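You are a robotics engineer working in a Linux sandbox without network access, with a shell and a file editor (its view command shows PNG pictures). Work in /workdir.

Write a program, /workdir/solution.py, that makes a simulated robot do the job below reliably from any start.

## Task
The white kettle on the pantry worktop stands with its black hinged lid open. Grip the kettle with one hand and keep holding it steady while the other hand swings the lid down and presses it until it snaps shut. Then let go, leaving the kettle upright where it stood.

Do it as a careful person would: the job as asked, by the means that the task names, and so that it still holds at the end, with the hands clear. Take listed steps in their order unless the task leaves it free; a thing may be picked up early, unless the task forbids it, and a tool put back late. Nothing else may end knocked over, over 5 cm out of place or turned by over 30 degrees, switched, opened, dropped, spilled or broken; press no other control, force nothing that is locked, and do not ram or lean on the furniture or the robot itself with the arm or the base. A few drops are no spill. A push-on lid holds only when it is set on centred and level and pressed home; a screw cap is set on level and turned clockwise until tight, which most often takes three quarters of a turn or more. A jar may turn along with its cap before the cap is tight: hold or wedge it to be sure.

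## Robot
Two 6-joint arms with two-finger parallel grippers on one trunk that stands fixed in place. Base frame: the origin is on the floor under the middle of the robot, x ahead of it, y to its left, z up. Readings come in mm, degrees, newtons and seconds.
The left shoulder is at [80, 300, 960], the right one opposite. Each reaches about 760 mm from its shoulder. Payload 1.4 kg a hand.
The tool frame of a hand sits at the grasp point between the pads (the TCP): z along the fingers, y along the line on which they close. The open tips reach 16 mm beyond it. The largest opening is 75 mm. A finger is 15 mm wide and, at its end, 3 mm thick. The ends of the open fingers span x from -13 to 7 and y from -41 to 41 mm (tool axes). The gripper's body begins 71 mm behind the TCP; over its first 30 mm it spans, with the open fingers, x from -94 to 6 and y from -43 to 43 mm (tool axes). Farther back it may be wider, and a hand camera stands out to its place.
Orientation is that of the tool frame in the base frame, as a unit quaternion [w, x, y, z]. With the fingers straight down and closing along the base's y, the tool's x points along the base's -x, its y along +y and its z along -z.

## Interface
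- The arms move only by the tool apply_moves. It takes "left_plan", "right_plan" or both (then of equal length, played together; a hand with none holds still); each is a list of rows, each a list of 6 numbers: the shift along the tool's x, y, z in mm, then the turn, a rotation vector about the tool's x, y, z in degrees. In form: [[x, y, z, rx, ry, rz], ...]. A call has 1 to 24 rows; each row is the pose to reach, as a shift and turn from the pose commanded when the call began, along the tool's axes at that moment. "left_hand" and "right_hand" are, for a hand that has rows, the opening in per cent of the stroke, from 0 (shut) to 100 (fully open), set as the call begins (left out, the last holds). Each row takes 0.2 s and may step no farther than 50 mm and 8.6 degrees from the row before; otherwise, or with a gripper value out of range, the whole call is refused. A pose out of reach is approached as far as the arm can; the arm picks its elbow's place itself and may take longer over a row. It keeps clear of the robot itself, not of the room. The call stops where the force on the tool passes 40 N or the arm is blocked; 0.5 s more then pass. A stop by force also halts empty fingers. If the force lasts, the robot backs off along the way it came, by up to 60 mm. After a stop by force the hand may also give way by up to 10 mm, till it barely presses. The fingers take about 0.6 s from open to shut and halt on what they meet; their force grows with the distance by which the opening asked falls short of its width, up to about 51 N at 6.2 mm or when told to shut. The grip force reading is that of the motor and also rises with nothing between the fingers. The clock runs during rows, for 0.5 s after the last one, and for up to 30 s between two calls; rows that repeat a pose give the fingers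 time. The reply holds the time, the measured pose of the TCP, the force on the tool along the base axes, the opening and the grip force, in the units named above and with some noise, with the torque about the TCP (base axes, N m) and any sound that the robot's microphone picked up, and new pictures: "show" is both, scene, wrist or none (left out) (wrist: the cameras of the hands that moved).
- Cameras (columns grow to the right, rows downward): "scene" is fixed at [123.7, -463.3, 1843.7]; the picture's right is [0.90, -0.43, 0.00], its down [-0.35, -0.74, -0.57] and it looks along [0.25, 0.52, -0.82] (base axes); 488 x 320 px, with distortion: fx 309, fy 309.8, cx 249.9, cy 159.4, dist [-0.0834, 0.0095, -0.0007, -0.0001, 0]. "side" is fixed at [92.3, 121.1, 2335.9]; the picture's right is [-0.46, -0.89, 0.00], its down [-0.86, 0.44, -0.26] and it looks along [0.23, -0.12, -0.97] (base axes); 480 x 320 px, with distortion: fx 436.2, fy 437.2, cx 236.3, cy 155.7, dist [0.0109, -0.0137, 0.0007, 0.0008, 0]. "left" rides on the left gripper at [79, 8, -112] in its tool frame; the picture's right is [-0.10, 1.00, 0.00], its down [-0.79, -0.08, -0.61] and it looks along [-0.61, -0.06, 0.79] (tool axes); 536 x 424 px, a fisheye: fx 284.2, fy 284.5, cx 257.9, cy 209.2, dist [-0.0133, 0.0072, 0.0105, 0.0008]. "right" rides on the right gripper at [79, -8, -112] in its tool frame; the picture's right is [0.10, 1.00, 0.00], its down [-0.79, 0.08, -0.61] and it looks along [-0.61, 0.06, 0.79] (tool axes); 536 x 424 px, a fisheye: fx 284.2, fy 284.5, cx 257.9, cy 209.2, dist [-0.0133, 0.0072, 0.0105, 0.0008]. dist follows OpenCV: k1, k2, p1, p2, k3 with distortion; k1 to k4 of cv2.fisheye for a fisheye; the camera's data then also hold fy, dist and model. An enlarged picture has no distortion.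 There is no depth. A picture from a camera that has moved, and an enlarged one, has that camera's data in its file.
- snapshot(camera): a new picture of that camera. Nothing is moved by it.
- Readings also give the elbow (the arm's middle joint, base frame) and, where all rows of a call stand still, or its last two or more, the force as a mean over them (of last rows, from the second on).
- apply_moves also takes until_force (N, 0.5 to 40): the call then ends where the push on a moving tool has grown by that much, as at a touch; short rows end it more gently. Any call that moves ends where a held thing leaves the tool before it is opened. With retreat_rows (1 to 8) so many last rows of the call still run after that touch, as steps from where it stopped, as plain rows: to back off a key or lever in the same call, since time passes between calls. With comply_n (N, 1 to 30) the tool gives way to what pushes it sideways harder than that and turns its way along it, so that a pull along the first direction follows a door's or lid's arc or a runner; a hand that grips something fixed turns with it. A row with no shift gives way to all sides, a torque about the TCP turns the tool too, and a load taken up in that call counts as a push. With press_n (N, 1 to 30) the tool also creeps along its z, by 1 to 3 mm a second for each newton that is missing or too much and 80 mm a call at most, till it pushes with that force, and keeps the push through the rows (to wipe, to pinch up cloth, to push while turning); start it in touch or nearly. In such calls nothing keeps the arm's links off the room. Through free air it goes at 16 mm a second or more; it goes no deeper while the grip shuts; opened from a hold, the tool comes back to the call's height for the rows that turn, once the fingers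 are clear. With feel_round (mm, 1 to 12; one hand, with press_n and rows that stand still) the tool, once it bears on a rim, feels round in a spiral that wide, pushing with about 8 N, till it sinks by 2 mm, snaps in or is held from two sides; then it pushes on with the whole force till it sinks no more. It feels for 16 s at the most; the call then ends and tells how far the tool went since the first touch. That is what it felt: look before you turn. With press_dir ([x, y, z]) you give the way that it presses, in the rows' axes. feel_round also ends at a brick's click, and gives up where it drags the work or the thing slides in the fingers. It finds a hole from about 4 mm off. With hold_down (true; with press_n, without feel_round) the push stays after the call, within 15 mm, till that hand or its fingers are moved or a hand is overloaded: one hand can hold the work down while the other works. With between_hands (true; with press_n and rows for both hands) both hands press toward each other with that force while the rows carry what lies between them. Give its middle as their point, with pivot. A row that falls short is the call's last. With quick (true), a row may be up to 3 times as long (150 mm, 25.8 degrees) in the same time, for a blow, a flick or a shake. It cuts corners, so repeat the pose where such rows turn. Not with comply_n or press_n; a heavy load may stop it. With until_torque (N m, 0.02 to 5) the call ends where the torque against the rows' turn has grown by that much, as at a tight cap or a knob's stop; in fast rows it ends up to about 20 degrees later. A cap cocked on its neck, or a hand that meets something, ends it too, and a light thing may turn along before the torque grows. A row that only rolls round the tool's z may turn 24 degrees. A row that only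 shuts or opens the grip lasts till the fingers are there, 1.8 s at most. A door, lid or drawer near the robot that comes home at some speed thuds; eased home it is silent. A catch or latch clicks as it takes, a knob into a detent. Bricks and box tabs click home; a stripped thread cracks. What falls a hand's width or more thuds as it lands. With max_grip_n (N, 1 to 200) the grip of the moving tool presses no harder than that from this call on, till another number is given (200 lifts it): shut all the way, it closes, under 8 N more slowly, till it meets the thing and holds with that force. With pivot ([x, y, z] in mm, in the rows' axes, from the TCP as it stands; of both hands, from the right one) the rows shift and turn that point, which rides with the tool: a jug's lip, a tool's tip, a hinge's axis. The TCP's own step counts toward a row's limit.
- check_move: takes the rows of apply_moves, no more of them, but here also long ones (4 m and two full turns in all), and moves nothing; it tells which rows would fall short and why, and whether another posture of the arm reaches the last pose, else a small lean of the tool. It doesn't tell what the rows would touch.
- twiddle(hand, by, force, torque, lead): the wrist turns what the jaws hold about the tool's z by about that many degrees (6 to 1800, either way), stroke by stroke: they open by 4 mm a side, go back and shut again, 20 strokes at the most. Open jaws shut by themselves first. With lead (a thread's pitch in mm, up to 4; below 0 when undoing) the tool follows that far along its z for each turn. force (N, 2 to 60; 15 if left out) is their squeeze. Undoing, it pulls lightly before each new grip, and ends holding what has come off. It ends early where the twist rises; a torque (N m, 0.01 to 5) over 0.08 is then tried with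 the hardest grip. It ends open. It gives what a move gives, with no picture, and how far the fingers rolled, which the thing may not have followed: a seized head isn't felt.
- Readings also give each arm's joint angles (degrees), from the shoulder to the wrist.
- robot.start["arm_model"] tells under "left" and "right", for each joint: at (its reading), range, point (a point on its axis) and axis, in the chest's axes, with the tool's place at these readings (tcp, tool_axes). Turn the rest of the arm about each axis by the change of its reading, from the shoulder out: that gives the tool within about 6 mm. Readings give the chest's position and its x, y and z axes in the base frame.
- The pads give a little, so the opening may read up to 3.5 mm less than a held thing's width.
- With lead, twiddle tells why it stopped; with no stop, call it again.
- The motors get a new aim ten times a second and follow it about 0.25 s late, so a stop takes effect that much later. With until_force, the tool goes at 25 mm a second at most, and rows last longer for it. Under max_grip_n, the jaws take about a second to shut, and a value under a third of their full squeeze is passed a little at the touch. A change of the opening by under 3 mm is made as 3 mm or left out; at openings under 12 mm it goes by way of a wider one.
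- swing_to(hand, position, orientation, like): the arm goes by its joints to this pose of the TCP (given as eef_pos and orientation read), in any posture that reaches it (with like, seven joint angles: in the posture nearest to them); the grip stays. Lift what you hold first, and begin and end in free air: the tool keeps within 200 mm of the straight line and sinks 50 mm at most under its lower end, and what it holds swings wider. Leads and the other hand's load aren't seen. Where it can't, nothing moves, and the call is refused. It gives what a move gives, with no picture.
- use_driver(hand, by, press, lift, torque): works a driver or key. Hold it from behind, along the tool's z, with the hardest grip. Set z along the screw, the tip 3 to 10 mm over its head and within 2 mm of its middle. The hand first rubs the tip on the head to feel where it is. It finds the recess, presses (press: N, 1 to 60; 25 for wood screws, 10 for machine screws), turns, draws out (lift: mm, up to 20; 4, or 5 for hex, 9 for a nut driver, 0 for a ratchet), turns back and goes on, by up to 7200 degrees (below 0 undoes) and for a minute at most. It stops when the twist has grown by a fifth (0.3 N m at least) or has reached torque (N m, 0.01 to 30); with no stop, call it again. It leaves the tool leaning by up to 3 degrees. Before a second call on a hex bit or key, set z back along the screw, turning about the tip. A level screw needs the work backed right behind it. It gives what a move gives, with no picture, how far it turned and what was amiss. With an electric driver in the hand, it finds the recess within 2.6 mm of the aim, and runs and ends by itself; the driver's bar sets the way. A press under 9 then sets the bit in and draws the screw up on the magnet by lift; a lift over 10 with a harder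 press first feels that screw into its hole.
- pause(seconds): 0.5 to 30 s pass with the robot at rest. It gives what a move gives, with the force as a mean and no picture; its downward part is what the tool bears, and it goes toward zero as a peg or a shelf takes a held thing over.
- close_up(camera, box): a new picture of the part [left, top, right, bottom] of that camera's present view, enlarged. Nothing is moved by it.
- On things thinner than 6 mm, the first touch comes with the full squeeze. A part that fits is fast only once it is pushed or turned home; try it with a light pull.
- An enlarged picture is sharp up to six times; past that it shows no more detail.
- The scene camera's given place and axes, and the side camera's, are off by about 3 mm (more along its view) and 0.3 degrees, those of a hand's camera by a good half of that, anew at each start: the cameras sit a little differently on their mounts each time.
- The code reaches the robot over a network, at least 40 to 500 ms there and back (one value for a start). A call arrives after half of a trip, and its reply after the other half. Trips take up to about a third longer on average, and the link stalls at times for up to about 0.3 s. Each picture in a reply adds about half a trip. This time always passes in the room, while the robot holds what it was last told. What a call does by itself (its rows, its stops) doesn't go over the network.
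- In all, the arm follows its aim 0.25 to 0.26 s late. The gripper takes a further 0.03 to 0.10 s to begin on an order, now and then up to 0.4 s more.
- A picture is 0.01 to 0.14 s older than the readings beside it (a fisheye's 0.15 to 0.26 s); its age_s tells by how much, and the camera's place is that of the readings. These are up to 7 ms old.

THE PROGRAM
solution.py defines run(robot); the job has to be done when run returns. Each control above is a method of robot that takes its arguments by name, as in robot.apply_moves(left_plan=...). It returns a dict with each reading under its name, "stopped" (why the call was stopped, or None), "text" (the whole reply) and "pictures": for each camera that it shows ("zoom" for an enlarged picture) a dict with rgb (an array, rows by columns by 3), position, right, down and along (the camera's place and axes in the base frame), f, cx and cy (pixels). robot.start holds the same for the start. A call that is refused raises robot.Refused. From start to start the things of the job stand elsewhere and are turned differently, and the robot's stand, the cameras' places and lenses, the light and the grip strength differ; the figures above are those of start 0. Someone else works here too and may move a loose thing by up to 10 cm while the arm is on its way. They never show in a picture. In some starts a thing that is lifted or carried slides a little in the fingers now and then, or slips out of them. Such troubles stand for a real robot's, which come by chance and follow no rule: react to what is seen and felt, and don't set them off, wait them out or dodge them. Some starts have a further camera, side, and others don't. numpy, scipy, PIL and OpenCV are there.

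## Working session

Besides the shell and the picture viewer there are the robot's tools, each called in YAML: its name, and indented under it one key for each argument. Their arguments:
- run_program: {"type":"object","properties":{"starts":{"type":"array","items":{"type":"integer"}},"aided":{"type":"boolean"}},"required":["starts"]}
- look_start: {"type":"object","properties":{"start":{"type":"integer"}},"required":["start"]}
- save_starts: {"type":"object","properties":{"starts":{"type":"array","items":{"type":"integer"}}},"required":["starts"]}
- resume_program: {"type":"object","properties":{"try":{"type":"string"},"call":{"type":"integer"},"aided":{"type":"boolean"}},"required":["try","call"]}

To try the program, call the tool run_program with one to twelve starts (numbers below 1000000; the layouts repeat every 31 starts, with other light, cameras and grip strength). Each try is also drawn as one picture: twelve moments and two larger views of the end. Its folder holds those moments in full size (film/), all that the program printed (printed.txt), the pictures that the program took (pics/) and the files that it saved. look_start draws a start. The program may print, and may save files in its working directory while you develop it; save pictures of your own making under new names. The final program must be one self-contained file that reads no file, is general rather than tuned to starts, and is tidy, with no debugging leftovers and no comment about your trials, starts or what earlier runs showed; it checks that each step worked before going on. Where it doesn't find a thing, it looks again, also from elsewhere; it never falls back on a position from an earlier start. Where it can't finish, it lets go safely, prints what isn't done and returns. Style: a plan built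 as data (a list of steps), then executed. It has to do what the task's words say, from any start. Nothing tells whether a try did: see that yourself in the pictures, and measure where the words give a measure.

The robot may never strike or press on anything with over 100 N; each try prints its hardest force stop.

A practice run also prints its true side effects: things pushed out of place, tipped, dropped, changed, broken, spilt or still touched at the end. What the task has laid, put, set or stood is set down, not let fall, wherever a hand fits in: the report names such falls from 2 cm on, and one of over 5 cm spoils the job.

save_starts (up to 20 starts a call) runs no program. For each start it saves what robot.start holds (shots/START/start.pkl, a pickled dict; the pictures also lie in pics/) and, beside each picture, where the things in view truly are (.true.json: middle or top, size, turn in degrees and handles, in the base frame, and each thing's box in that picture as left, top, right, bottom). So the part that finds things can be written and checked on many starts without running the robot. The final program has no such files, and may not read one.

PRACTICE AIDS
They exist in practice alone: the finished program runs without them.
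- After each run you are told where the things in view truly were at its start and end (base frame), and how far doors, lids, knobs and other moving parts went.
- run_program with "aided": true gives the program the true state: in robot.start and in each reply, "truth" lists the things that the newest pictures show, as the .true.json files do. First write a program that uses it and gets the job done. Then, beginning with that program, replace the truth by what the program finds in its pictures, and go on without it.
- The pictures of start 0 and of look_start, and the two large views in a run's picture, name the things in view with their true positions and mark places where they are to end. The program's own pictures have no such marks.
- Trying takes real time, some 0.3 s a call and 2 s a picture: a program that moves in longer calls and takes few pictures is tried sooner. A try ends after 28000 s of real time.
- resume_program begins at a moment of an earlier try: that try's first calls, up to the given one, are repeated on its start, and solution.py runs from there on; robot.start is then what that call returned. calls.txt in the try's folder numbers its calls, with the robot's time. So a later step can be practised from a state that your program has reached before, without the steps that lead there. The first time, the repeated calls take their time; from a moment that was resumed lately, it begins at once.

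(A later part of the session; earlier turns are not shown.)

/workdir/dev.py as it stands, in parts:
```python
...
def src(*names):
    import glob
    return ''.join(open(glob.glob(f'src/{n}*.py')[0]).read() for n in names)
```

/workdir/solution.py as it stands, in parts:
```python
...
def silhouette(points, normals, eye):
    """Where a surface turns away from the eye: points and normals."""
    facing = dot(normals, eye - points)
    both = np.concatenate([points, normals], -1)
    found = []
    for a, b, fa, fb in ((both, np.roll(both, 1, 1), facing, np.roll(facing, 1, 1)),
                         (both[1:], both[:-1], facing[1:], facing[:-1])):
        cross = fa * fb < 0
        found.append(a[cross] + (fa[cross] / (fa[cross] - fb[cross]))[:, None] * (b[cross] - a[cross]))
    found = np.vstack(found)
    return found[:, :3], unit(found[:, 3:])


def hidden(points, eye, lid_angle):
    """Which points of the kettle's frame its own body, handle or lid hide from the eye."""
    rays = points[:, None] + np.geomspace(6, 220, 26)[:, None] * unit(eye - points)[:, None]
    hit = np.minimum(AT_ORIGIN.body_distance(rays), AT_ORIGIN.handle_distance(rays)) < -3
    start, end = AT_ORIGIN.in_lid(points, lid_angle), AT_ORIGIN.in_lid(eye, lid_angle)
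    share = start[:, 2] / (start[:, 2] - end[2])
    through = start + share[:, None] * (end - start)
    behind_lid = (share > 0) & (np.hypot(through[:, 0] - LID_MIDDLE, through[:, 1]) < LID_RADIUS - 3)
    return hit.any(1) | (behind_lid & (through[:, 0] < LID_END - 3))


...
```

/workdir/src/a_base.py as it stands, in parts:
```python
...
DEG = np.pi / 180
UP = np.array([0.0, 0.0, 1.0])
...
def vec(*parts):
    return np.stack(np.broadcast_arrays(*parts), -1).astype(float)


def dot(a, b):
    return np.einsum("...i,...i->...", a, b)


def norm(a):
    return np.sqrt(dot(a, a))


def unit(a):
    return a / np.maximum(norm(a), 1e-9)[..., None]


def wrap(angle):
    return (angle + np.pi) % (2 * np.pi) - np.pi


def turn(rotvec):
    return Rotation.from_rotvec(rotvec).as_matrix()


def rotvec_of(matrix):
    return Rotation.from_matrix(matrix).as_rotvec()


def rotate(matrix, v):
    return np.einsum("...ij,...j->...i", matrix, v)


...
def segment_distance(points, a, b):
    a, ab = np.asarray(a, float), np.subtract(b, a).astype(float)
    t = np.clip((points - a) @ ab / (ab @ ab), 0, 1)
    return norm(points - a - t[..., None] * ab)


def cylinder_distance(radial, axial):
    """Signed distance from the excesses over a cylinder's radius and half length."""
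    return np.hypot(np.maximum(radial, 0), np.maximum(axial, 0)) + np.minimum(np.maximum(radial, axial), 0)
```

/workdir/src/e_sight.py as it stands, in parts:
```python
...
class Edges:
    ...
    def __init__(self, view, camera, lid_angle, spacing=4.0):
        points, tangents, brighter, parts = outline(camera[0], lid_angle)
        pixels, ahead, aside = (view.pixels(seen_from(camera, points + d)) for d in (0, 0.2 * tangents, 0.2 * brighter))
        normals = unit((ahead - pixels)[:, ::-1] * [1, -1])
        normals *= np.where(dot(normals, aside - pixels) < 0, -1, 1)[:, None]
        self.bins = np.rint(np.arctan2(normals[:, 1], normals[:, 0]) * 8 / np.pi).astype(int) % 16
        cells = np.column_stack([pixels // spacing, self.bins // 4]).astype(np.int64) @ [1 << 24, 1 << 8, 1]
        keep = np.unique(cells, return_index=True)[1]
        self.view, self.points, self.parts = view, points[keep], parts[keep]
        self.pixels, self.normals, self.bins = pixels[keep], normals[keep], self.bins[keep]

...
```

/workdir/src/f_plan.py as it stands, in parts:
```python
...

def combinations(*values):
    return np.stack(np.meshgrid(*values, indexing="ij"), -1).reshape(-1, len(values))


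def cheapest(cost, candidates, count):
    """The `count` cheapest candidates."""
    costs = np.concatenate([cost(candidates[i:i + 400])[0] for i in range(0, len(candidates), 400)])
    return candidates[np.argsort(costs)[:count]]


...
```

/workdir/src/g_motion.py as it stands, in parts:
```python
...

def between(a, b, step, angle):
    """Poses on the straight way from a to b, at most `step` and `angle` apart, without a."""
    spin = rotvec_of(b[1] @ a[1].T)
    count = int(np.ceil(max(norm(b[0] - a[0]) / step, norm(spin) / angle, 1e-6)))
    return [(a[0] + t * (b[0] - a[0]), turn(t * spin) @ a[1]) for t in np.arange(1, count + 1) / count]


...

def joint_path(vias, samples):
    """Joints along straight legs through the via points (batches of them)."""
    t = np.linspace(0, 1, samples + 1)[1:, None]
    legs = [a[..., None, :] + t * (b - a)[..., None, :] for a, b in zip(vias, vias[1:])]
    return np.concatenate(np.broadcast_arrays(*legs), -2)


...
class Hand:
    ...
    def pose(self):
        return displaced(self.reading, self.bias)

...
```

View /workdir/pics/z.png

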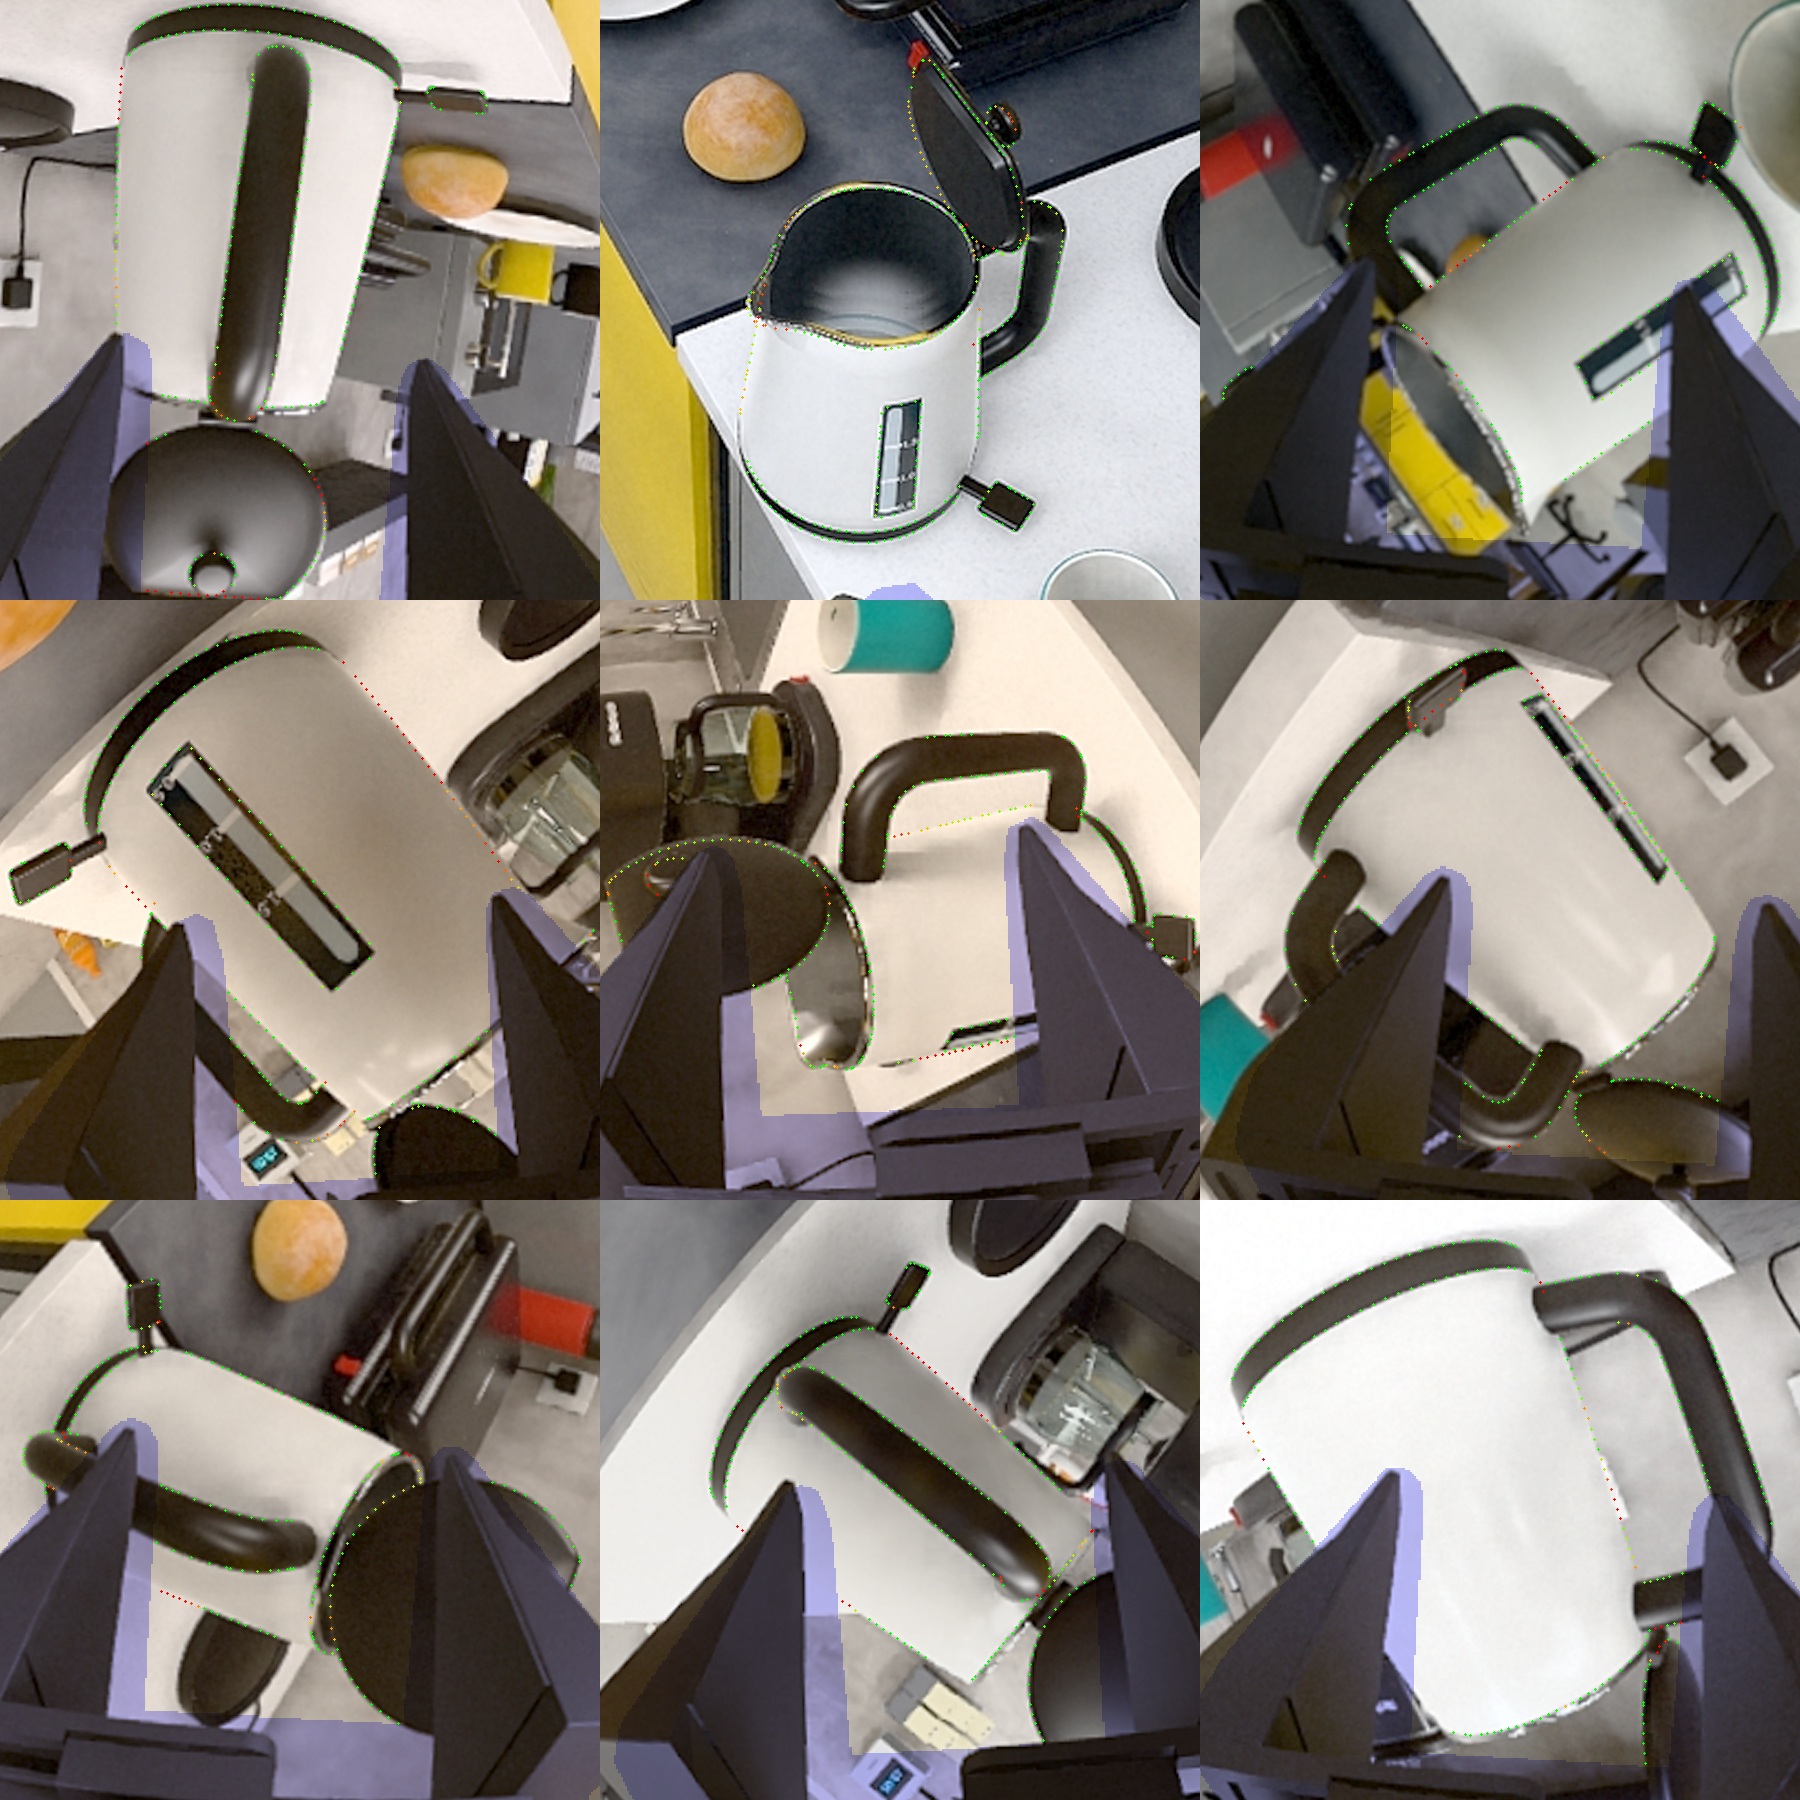

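```bash
cd /workdir; cp -r src src_old1; cat > src/b_kettle.py <<'EOF'


# ---------------------------------------------------------------- the kettle

WORKTOP = 910.0
FOOT_RADIUS, FOOT_HEIGHT, BODY_HEIGHT = 78.0, 14.3, 196.0
SPOUT = np.array([[-58, 0, 175], [-72, 0, 190]], float)
HANDLE = rounded(np.array([[66, 0, 177.8], [121, 0, 182.5], [128.7, 0, 50.3], [82, 0, 35.7]]), (33, 26), (7, 22, 7))
HANDLE_RADIUS = 11.2
GAUGE_BEARING, GAUGE_HALF_WIDTH, GAUGE_HEIGHTS = -102 * DEG, 12.3, (33.6, 144.3)
SWITCH_BEARING, SWITCH_MIDDLE, SWITCH_HALF_SIZE = -60 * DEG, np.array([112, 0, 20.7]), np.array([15, 12.7, 2.6])
HINGE = np.array([61.0, 0.0, 199.0])
LID_OPEN, LID_AJAR = 82 * DEG, 3 * DEG      # standing open, and lying on its catch
LID_MIDDLE, LID_RADIUS, LID_END = 61.4, 58.7, 104.5
KNOB = np.array([[74.3, 0, 8], [74.3, 0, 23.5]])
KNOB_RADIUS = 11.8


def wall_radius(height):
    return 81.5 - 0.106 * height


def lid_top(out, across):
    """The height of the lid's domed top, in the lid's frame."""
    return 10.6 - 7.1 * np.minimum(np.hypot(out - LID_MIDDLE, across) / (LID_RADIUS - 2.5), 1) ** 2


def lid_axes(angle):
    """The lid's frame at the hinge: out along the lid, across it, and out of its top."""
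    c, s = np.cos(angle), np.sin(angle)
    return np.stack([vec(-c, 0, s), vec(0 * c, -1, 0), vec(s, 0, c)], -1)


class Kettle:
    """Where the kettle stands, and how far points of the base frame are from its parts."""

    def __init__(self, position, yaw):
        self.position, self.yaw = np.asarray(position, float), float(wrap(yaw))
        self.axes = turn(UP * self.yaw)

    def local(self, points):
        return (points - self.position) @ self.axes

    def world(self, points):
        return points @ self.axes.T + self.position

    def on_lid(self, points, angle):
        return self.world(HINGE + rotate(lid_axes(angle), points))

    def in_lid(self, points, angle):
        return rotate(np.swapaxes(lid_axes(angle), -1, -2), self.local(points) - HINGE)

    def body_distance(self, points):
        p = self.local(points)
        wall = np.hypot(p[..., 0], p[..., 1]) - wall_radius(np.clip(p[..., 2], 0, BODY_HEIGHT))
        body = cylinder_distance(wall, np.abs(p[..., 2] - BODY_HEIGHT / 2) - BODY_HEIGHT / 2)
        return np.minimum(body, segment_distance(p, *SPOUT) - 9)

    def switch_distance(self, points):
        p = self.local(points) @ turn(UP * SWITCH_BEARING)
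        return segment_distance(p, SWITCH_MIDDLE * [0.7, 1, 1], SWITCH_MIDDLE) - 17

    def handle_distance(self, points):
        p = self.local(points)
        corners = HANDLE[[0, 9, 13, 36, 40, -1]]
        return np.min([segment_distance(p, a, b) for a, b in zip(corners, corners[1:])], 0) - HANDLE_RADIUS

    def lid_distance(self, points, angle):
        out, across, height = np.moveaxis(self.in_lid(points, angle), -1, 0)
        beyond = np.maximum(np.hypot(out - LID_MIDDLE, across) - LID_RADIUS, out - LID_END)
        return cylinder_distance(beyond, np.maximum(height - lid_top(out, across), -6 - height))

    def knob_distance(self, points, angle):
        return segment_distance(self.in_lid(points, angle), KNOB[0], KNOB[1] - 5 * UP) - KNOB_RADIUS

    def distance(self, points, angle):
        return np.min([self.body_distance(points), self.switch_distance(points), self.handle_distance(points),
                       self.lid_distance(points, angle), self.knob_distance(points, angle)], 0)
EOF
cat >> src/a_base.py <<'EOF'


def rounded(corners, radii, counts):
    """Points along a polyline whose corners are rounded off, `counts` of them on its straight parts."""
    points, last = [], corners[0]
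    t = np.linspace(0, 1, 7, endpoint=False)[:, None]
    for before, corner, after, radius, count in zip(corners, corners[1:], corners[2:], radii, counts):
        a, b = corner + radius * unit(before - corner), corner + radius * unit(after - corner)
        points += [np.linspace(last, a, count, endpoint=False), (1 - t) ** 2 * a + 2 * t * (1 - t) * corner + t * t * b]
        last = b
    return np.vstack(points + [np.linspace(last, corners[-1], counts[-1])])


def combinations(*values):
    return np.stack(np.meshgrid(*values, indexing="ij"), -1).reshape(-1, len(values))


def between(a, b, step, angle):
    """Poses on the straight way from a to b, at most `step` and `angle` apart, without a."""
    spin = rotvec_of(b[1] @ a[1].T)
    count = int(np.ceil(max(norm(b[0] - a[0]) / step, norm(spin) / angle, 1e-6)))
    return [(a[0] + t * (b[0] - a[0]), turn(t * spin) @ a[1]) for t in np.arange(1, count + 1) / count]


def backed(pose, distance):
    return pose[0] - distance * pose[1][:, 2], pose[1]


def offset_between(a, b):
    """Shift and rotation vector, in the base frame, that take pose a to pose b."""
    return np.concatenate([b[0] - a[0], rotvec_of(b[1] @ np.swapaxes(a[1], -1, -2))], -1)


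def displaced(pose, offset):
    return pose[0] + offset[..., :3], turn(offset[..., 3:]) @ pose[1]
EOF
cat > src/d_shape.py <<'EOF'


# ---------------------------------------------------------------- the kettle's outline

ROUND_PARTS = ("body", "foot", "rim", "lip")          # these look alike from all sides
PARTS = ROUND_PARTS + ("gauge", "handle", "switch", "lid", "knob")
AT_ORIGIN = Kettle([0, 0, 0], 0)


def circle(count):
    return np.linspace(0, 2 * np.pi, count, endpoint=False)


def revolved(profile, count):
    radius, height = np.asarray(profile, float).T[:, :, None]
    return vec(radius * np.cos(circle(count)), radius * np.sin(circle(count)), height)


def on_wall(bearing, height, inset=0.0):
    spout = 21.8 * np.exp(-(wrap(bearing - np.pi) / 0.3) ** 2) * np.clip((height - 147.5) / 46, 0, 1) ** 2
    radius = wall_radius(height) + spout - inset
    return vec(radius * np.cos(bearing), radius * np.sin(bearing), height)


def with_normals(points):
    """A grid of points, closed along its second axis, and its outward normals."""
    normals = unit(np.cross(np.roll(points, -1, 1) - np.roll(points, 1, 1), np.gradient(points, axis=0)))
    return points, normals * np.sign(dot(normals, points - points.mean(1, keepdims=True)).sum())


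def kettle_surfaces():
    """The parts that show by their silhouettes; the lid and its knob are in the lid's frame."""
    outward = np.cross(unit(np.gradient(HANDLE, axis=0)), [0, 1, 0])[:, None]
    section = revolved([[HANDLE_RADIUS, 0]], 24)
    handle = HANDLE[:, None] + section[..., :1] * outward + section * [0, 1, 0]

    skirt = [[50.6, -6.2], [52.6, -6.2], [53.6, -5.2], [53.6, -3.2]]
    brim = [[56.9, -1.6], [58.2, -0.6], [LID_RADIUS, 0.9], [57.9, 2.7]]
    dome = [[r, lid_top(LID_MIDDLE, r)] for r in (56, 50, 39, 25, 11)]
    lid = revolved(skirt + brim + dome, 72)
    inset = np.minimum(0.8 * (LID_RADIUS - norm(lid[..., :2])), 9)
    lid[..., 0] = np.minimum(lid[..., 0] + LID_MIDDLE, LID_END - inset)

    t = np.linspace(-1.3, 1.45, 8)
    knob = revolved(vec(KNOB_RADIUS * np.cos(t) ** 0.7, 5.6 * np.sin(t)), 20) + KNOB[1]
    paddle = revolved(vec(0.85 + 0.15 * np.cos(t), np.sin(t)), 24)
    paddle[..., :2] *= (norm(paddle[..., :2]) / (paddle[..., :2] ** 8).sum(-1) ** 0.125)[..., None]
    switch = (paddle * SWITCH_HALF_SIZE + SWITCH_MIDDLE) @ turn(UP * SWITCH_BEARING).T
    body = on_wall(circle(96), np.linspace(18, 162, 30)[:, None])
    return {part: with_normals(points) for part, points in
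            dict(body=body, handle=handle, lid=lid, knob=knob, switch=switch).items()}


def kettle_borders():
    """Lines between light and dark: part, points, the way to the light side, and where they face."""
    around = circle(96)
    radial = vec(np.cos(around), np.sin(around), 0)
    borders = [("foot", FOOT_RADIUS * radial + FOOT_HEIGHT * UP, UP, radial),
               ("foot", FOOT_RADIUS * radial, -UP, radial),
               ("rim", on_wall(around, 192.5, 2.3), -UP, radial),
               ("lip", on_wall(around, 193.0, 1.8), radial, UP)]
    facing, sideways = turn(UP * GAUGE_BEARING).T[:2]
    half = GAUGE_HALF_WIDTH * sideways
    heights, across = np.linspace(GAUGE_HEIGHTS[0] + 4, GAUGE_HEIGHTS[1] - 4, 18), np.array([[-0.7], [0], [0.7]])
    for sign, height in zip((-1, 1), GAUGE_HEIGHTS):
        borders += [("gauge", on_wall(GAUGE_BEARING, heights) + sign * half, sign * sideways, facing),
                    ("gauge", on_wall(GAUGE_BEARING, height) + across * half, sign * UP, facing)]
    return borders


SURFACES, BORDERS = kettle_surfaces(), kettle_borders()


def silhouette(points, normals, eye):
    """Where a surface turns away from the eye: points and normals."""
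    facing = dot(normals, eye - points)
    both = np.concatenate([points, normals], -1)
    found = []
    for a, b, fa, fb in ((both, np.roll(both, 1, 1), facing, np.roll(facing, 1, 1)),
                         (both[1:], both[:-1], facing[1:], facing[:-1])):
        cross = fa * fb < 0
        found.append(a[cross] + (fa[cross] / (fa[cross] - fb[cross]))[:, None] * (b[cross] - a[cross]))
    found = np.vstack(found)
    return found[:, :3], unit(found[:, 3:])


def hidden(points, eye, lid_angle):
    """Which points of the kettle's frame its own body, handle or lid hide from the eye."""
    rays = points[:, None] + np.geomspace(6, 220, 20)[:, None] * unit(eye - points)[:, None]
    hit = np.minimum(AT_ORIGIN.body_distance(rays), AT_ORIGIN.handle_distance(rays)) < -3
    start, end = AT_ORIGIN.in_lid(points, lid_angle), AT_ORIGIN.in_lid(eye, lid_angle)
    share = start[:, 2] / (start[:, 2] - end[2])
    through = start + share[:, None] * (end - start)
    behind_lid = (share > 0) & (np.hypot(through[:, 0] - LID_MIDDLE, through[:, 1]) < LID_RADIUS - 3)
    return hit.any(1) | (behind_lid & (through[:, 0] < LID_END - 3))


def outline(eye, lid_angle):
    """The edges that face `eye`, in the kettle's frame: points, tangents, the ways to the light
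    side, and the index of each one's part."""
    rows = []
    for part, (points, normals) in SURFACES.items():
        if part in ("lid", "knob"):
            points, normals = AT_ORIGIN.on_lid(points, lid_angle), normals @ lid_axes(lid_angle).T
        points, normals = silhouette(points, normals, eye)
        rows.append((points, unit(np.cross(normals, eye - points)), -normals if part == "body" else normals, part))
    for part, points, lighter, facing in BORDERS:
        if part != "lip" or lid_angle > 30 * DEG:
            seen = dot(facing, unit(eye - points)) > (0.3 if part == "lip" else 0.15)
            rows.append((points[seen], unit(np.gradient(points, axis=0))[seen],
                         np.broadcast_to(lighter, points.shape)[seen], part))
    parts = np.concatenate([np.full(len(row[0]), PARTS.index(row[3])) for row in rows])
    return (*(np.vstack([row[i] for row in rows]) for i in range(3)), parts)
EOF
python3 - <<'EOF'
s=open('src/e_sight.py').read()
s=s.replace("""        keep = np.unique(cells, return_index=True)[1]
""","""        keep = np.unique(cells, return_index=True)[1]
        keep = keep[~hidden(points[keep], camera[0], lid_angle)]
""")
open('src/e_sight.py','w').write(s)
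s=open('src/f_plan.py').read()
s=s[:s.index('def combinations')]+s[s.index('def cheapest'):]
open('src/f_plan.py','w').write(s)
s=open('src/g_motion.py').read()
s=s[:s.index('def between')]+s[s.index('def joint_path'):]
open('src/g_motion.py','w').write(s)
EOF
export OMP_NUM_THREADS=1 OPENBLAS_NUM_THREADS=1; time python3 t10.py | cut -c1-62 | awk 'NR%2{printf "%-64s",$0;next}1'; python3 -c "
from dev import *
exec(src('a_','b_')); print(HANDLE[[0,7,9,11,13,14,35,36,38,40,43,-1]].round(1))"
```

```text
start10 2 l [-3. -6. -6.] [-1.1  4.   0.7] 0.83 bod0.53/30 foo  start10 5 r [-1.  1.  5.] [-0.2 -1.3  2.7] 0.85 bod0.76/38 foo
start10 9 r [-4. -3.  2.] [-0.7 -2.   2.5] 0.83 bod0.80/59 foo  start10 12 r [-5. -3.  1.] [-1.1 -1.4  2.8] 0.83 bod0.79/57 fo
start10 22 l [  8.   4. -23.] [3.7 2.8 0.4] 0.83 bod0.79/23 ri  start10 25 l [  7.   2. -24.] [3.6 3.2 0.4] 0.79 bod0.76/17 ri
start0 5 zoom 0.81 bod0.70/32 foo0.95/59 rim0.87/30 lip0.62/46  start0 6 r [-7. -5.  4.] [-4.5 -5.1  4.1] 0.86 bod0.69/39 foo0
start0 7 l [-1.  5. -3.] [-0.4  2.8  1.6] 0.79 bod0.56/41 foo0  start0 9 zoom 0.82 bod0.68/19 foo0.99/39 rim0.85/23 lip0.70/59
start0 12 l [ 1.  4. -6.] [1.  3.1 1.9] 0.82 bod0.40/40 foo0.9  start0 16 l [ 1.  3. -2.] [ 0.7 -1.4  1.8] 0.89 bod0.77/46 foo
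start0 20 l [-6.  4. -1.] [-0.3 -3.1  0. ] 0.71 bod0.42/42 foo  start0 24 r [-0. -1. 10.] [-2.3 -6.3  3.7] 0.87 bod0.71/38 foo
start0 28 r [-9. 12. -4.] [-4.4  1.   1.9] 0.78 bod0.45/46 foo  start0 31 r [-7. -1.  3.] [-4.4 -4.6  3.2] 0.84 bod0.94/45 foo
start5 5 zoom 0.64 lip0.74/31 lid0.58/56 kno0.65/14             start5 6 r [-2. -4. -1.] [-3.2 -0.8  1.1] 0.78 bod0.46/31 foo0
start5 7 l [-4.  1.  6.] [-0.1 -0.2  0.3] 0.78 bod0.46/36 foo0  start5 9 zoom 0.84 bod0.18/10 lip0.89/78 han0.76/45 swi0.97/21
start5 12 l [1. 6. 2.] [-0.8 -0.1  0.7] 0.82 bod0.40/49 foo0.9  start5 16 l [-3. -3. -7.] [0.6 0.5 0.3] 0.87 bod0.79/41 foo0.9
start5 19 l [-6. -0.  2.] [ 0.2 -0.  -0. ] 0.82 bod0.41/32 foo  start5 23 r [ 3. -1.  1.] [-2.7 -2.1  1.1] 0.92 bod0.87/46 foo
start5 27 r [-6.  1. -0.] [-3.2 -0.8  0.1] 0.81 bod0.68/42 foo  start5 30 r [-1.  5. -2.] [-2.5 -2.3  0.9] 0.84 bod0.81/41 foo
start20 5 zoom 0.64 bod0.49/38 foo0.87/12 rim0.52/31 lip0.85/4  start20 6 r [-3. -5.  5.] [ 1.4 -0.6  0.1] 0.81 bod0.72/38 foo
start20 7 l [-2.  5.  5.] [ 0.6 -0.7  0.4] 0.78 bod0.53/32 foo  start20 9 zoom 0.83 bod0.07/14 rim0.91/17 lip0.93/56 han0.88/6
start20 12 l [-3.  3.  4.] [ 0.4 -1.3  0.8] 0.84 bod0.49/43 fo  start20 16 l [-6. -3.  1.] [ 0.7 -1.4  0.5] 0.85 bod0.68/49 fo
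start20 19 l [-3. -3.  1.] [ 1.2 -1.7  0.3] 0.86 bod0.71/32 fo  start20 23 r [-6. -5. -2.] [ 2.1 -0.  -1.3] 0.76 bod0.58/44 fo
start20 27 r [-3.  2. -4.] [ 1.3 -0.8 -0.2] 0.89 bod0.62/40 fo  start20 30 r [-5.  1. -0.] [ 1.3 -0.2  0.5] 0.84 bod0.73/55 fo
[[ 66.    0.  177.8]
 [ 88.1   0.  179.7]
 [104.4   0.  178.4]
 [115.6   0.  171.2]
 [121.7   0.  158.2]
 [122.9   0.  149.6]
 [127.    0.   79.6]
 [127.2   0.   76.3]
 [125.9   0.   62.9]
 [120.3   0.   52.5]
 [103.9   0.   42.5]
 [ 82.    0.   35.7]]
real	0m8.700s
user	0m8.096s
sys	0m0.530s
```

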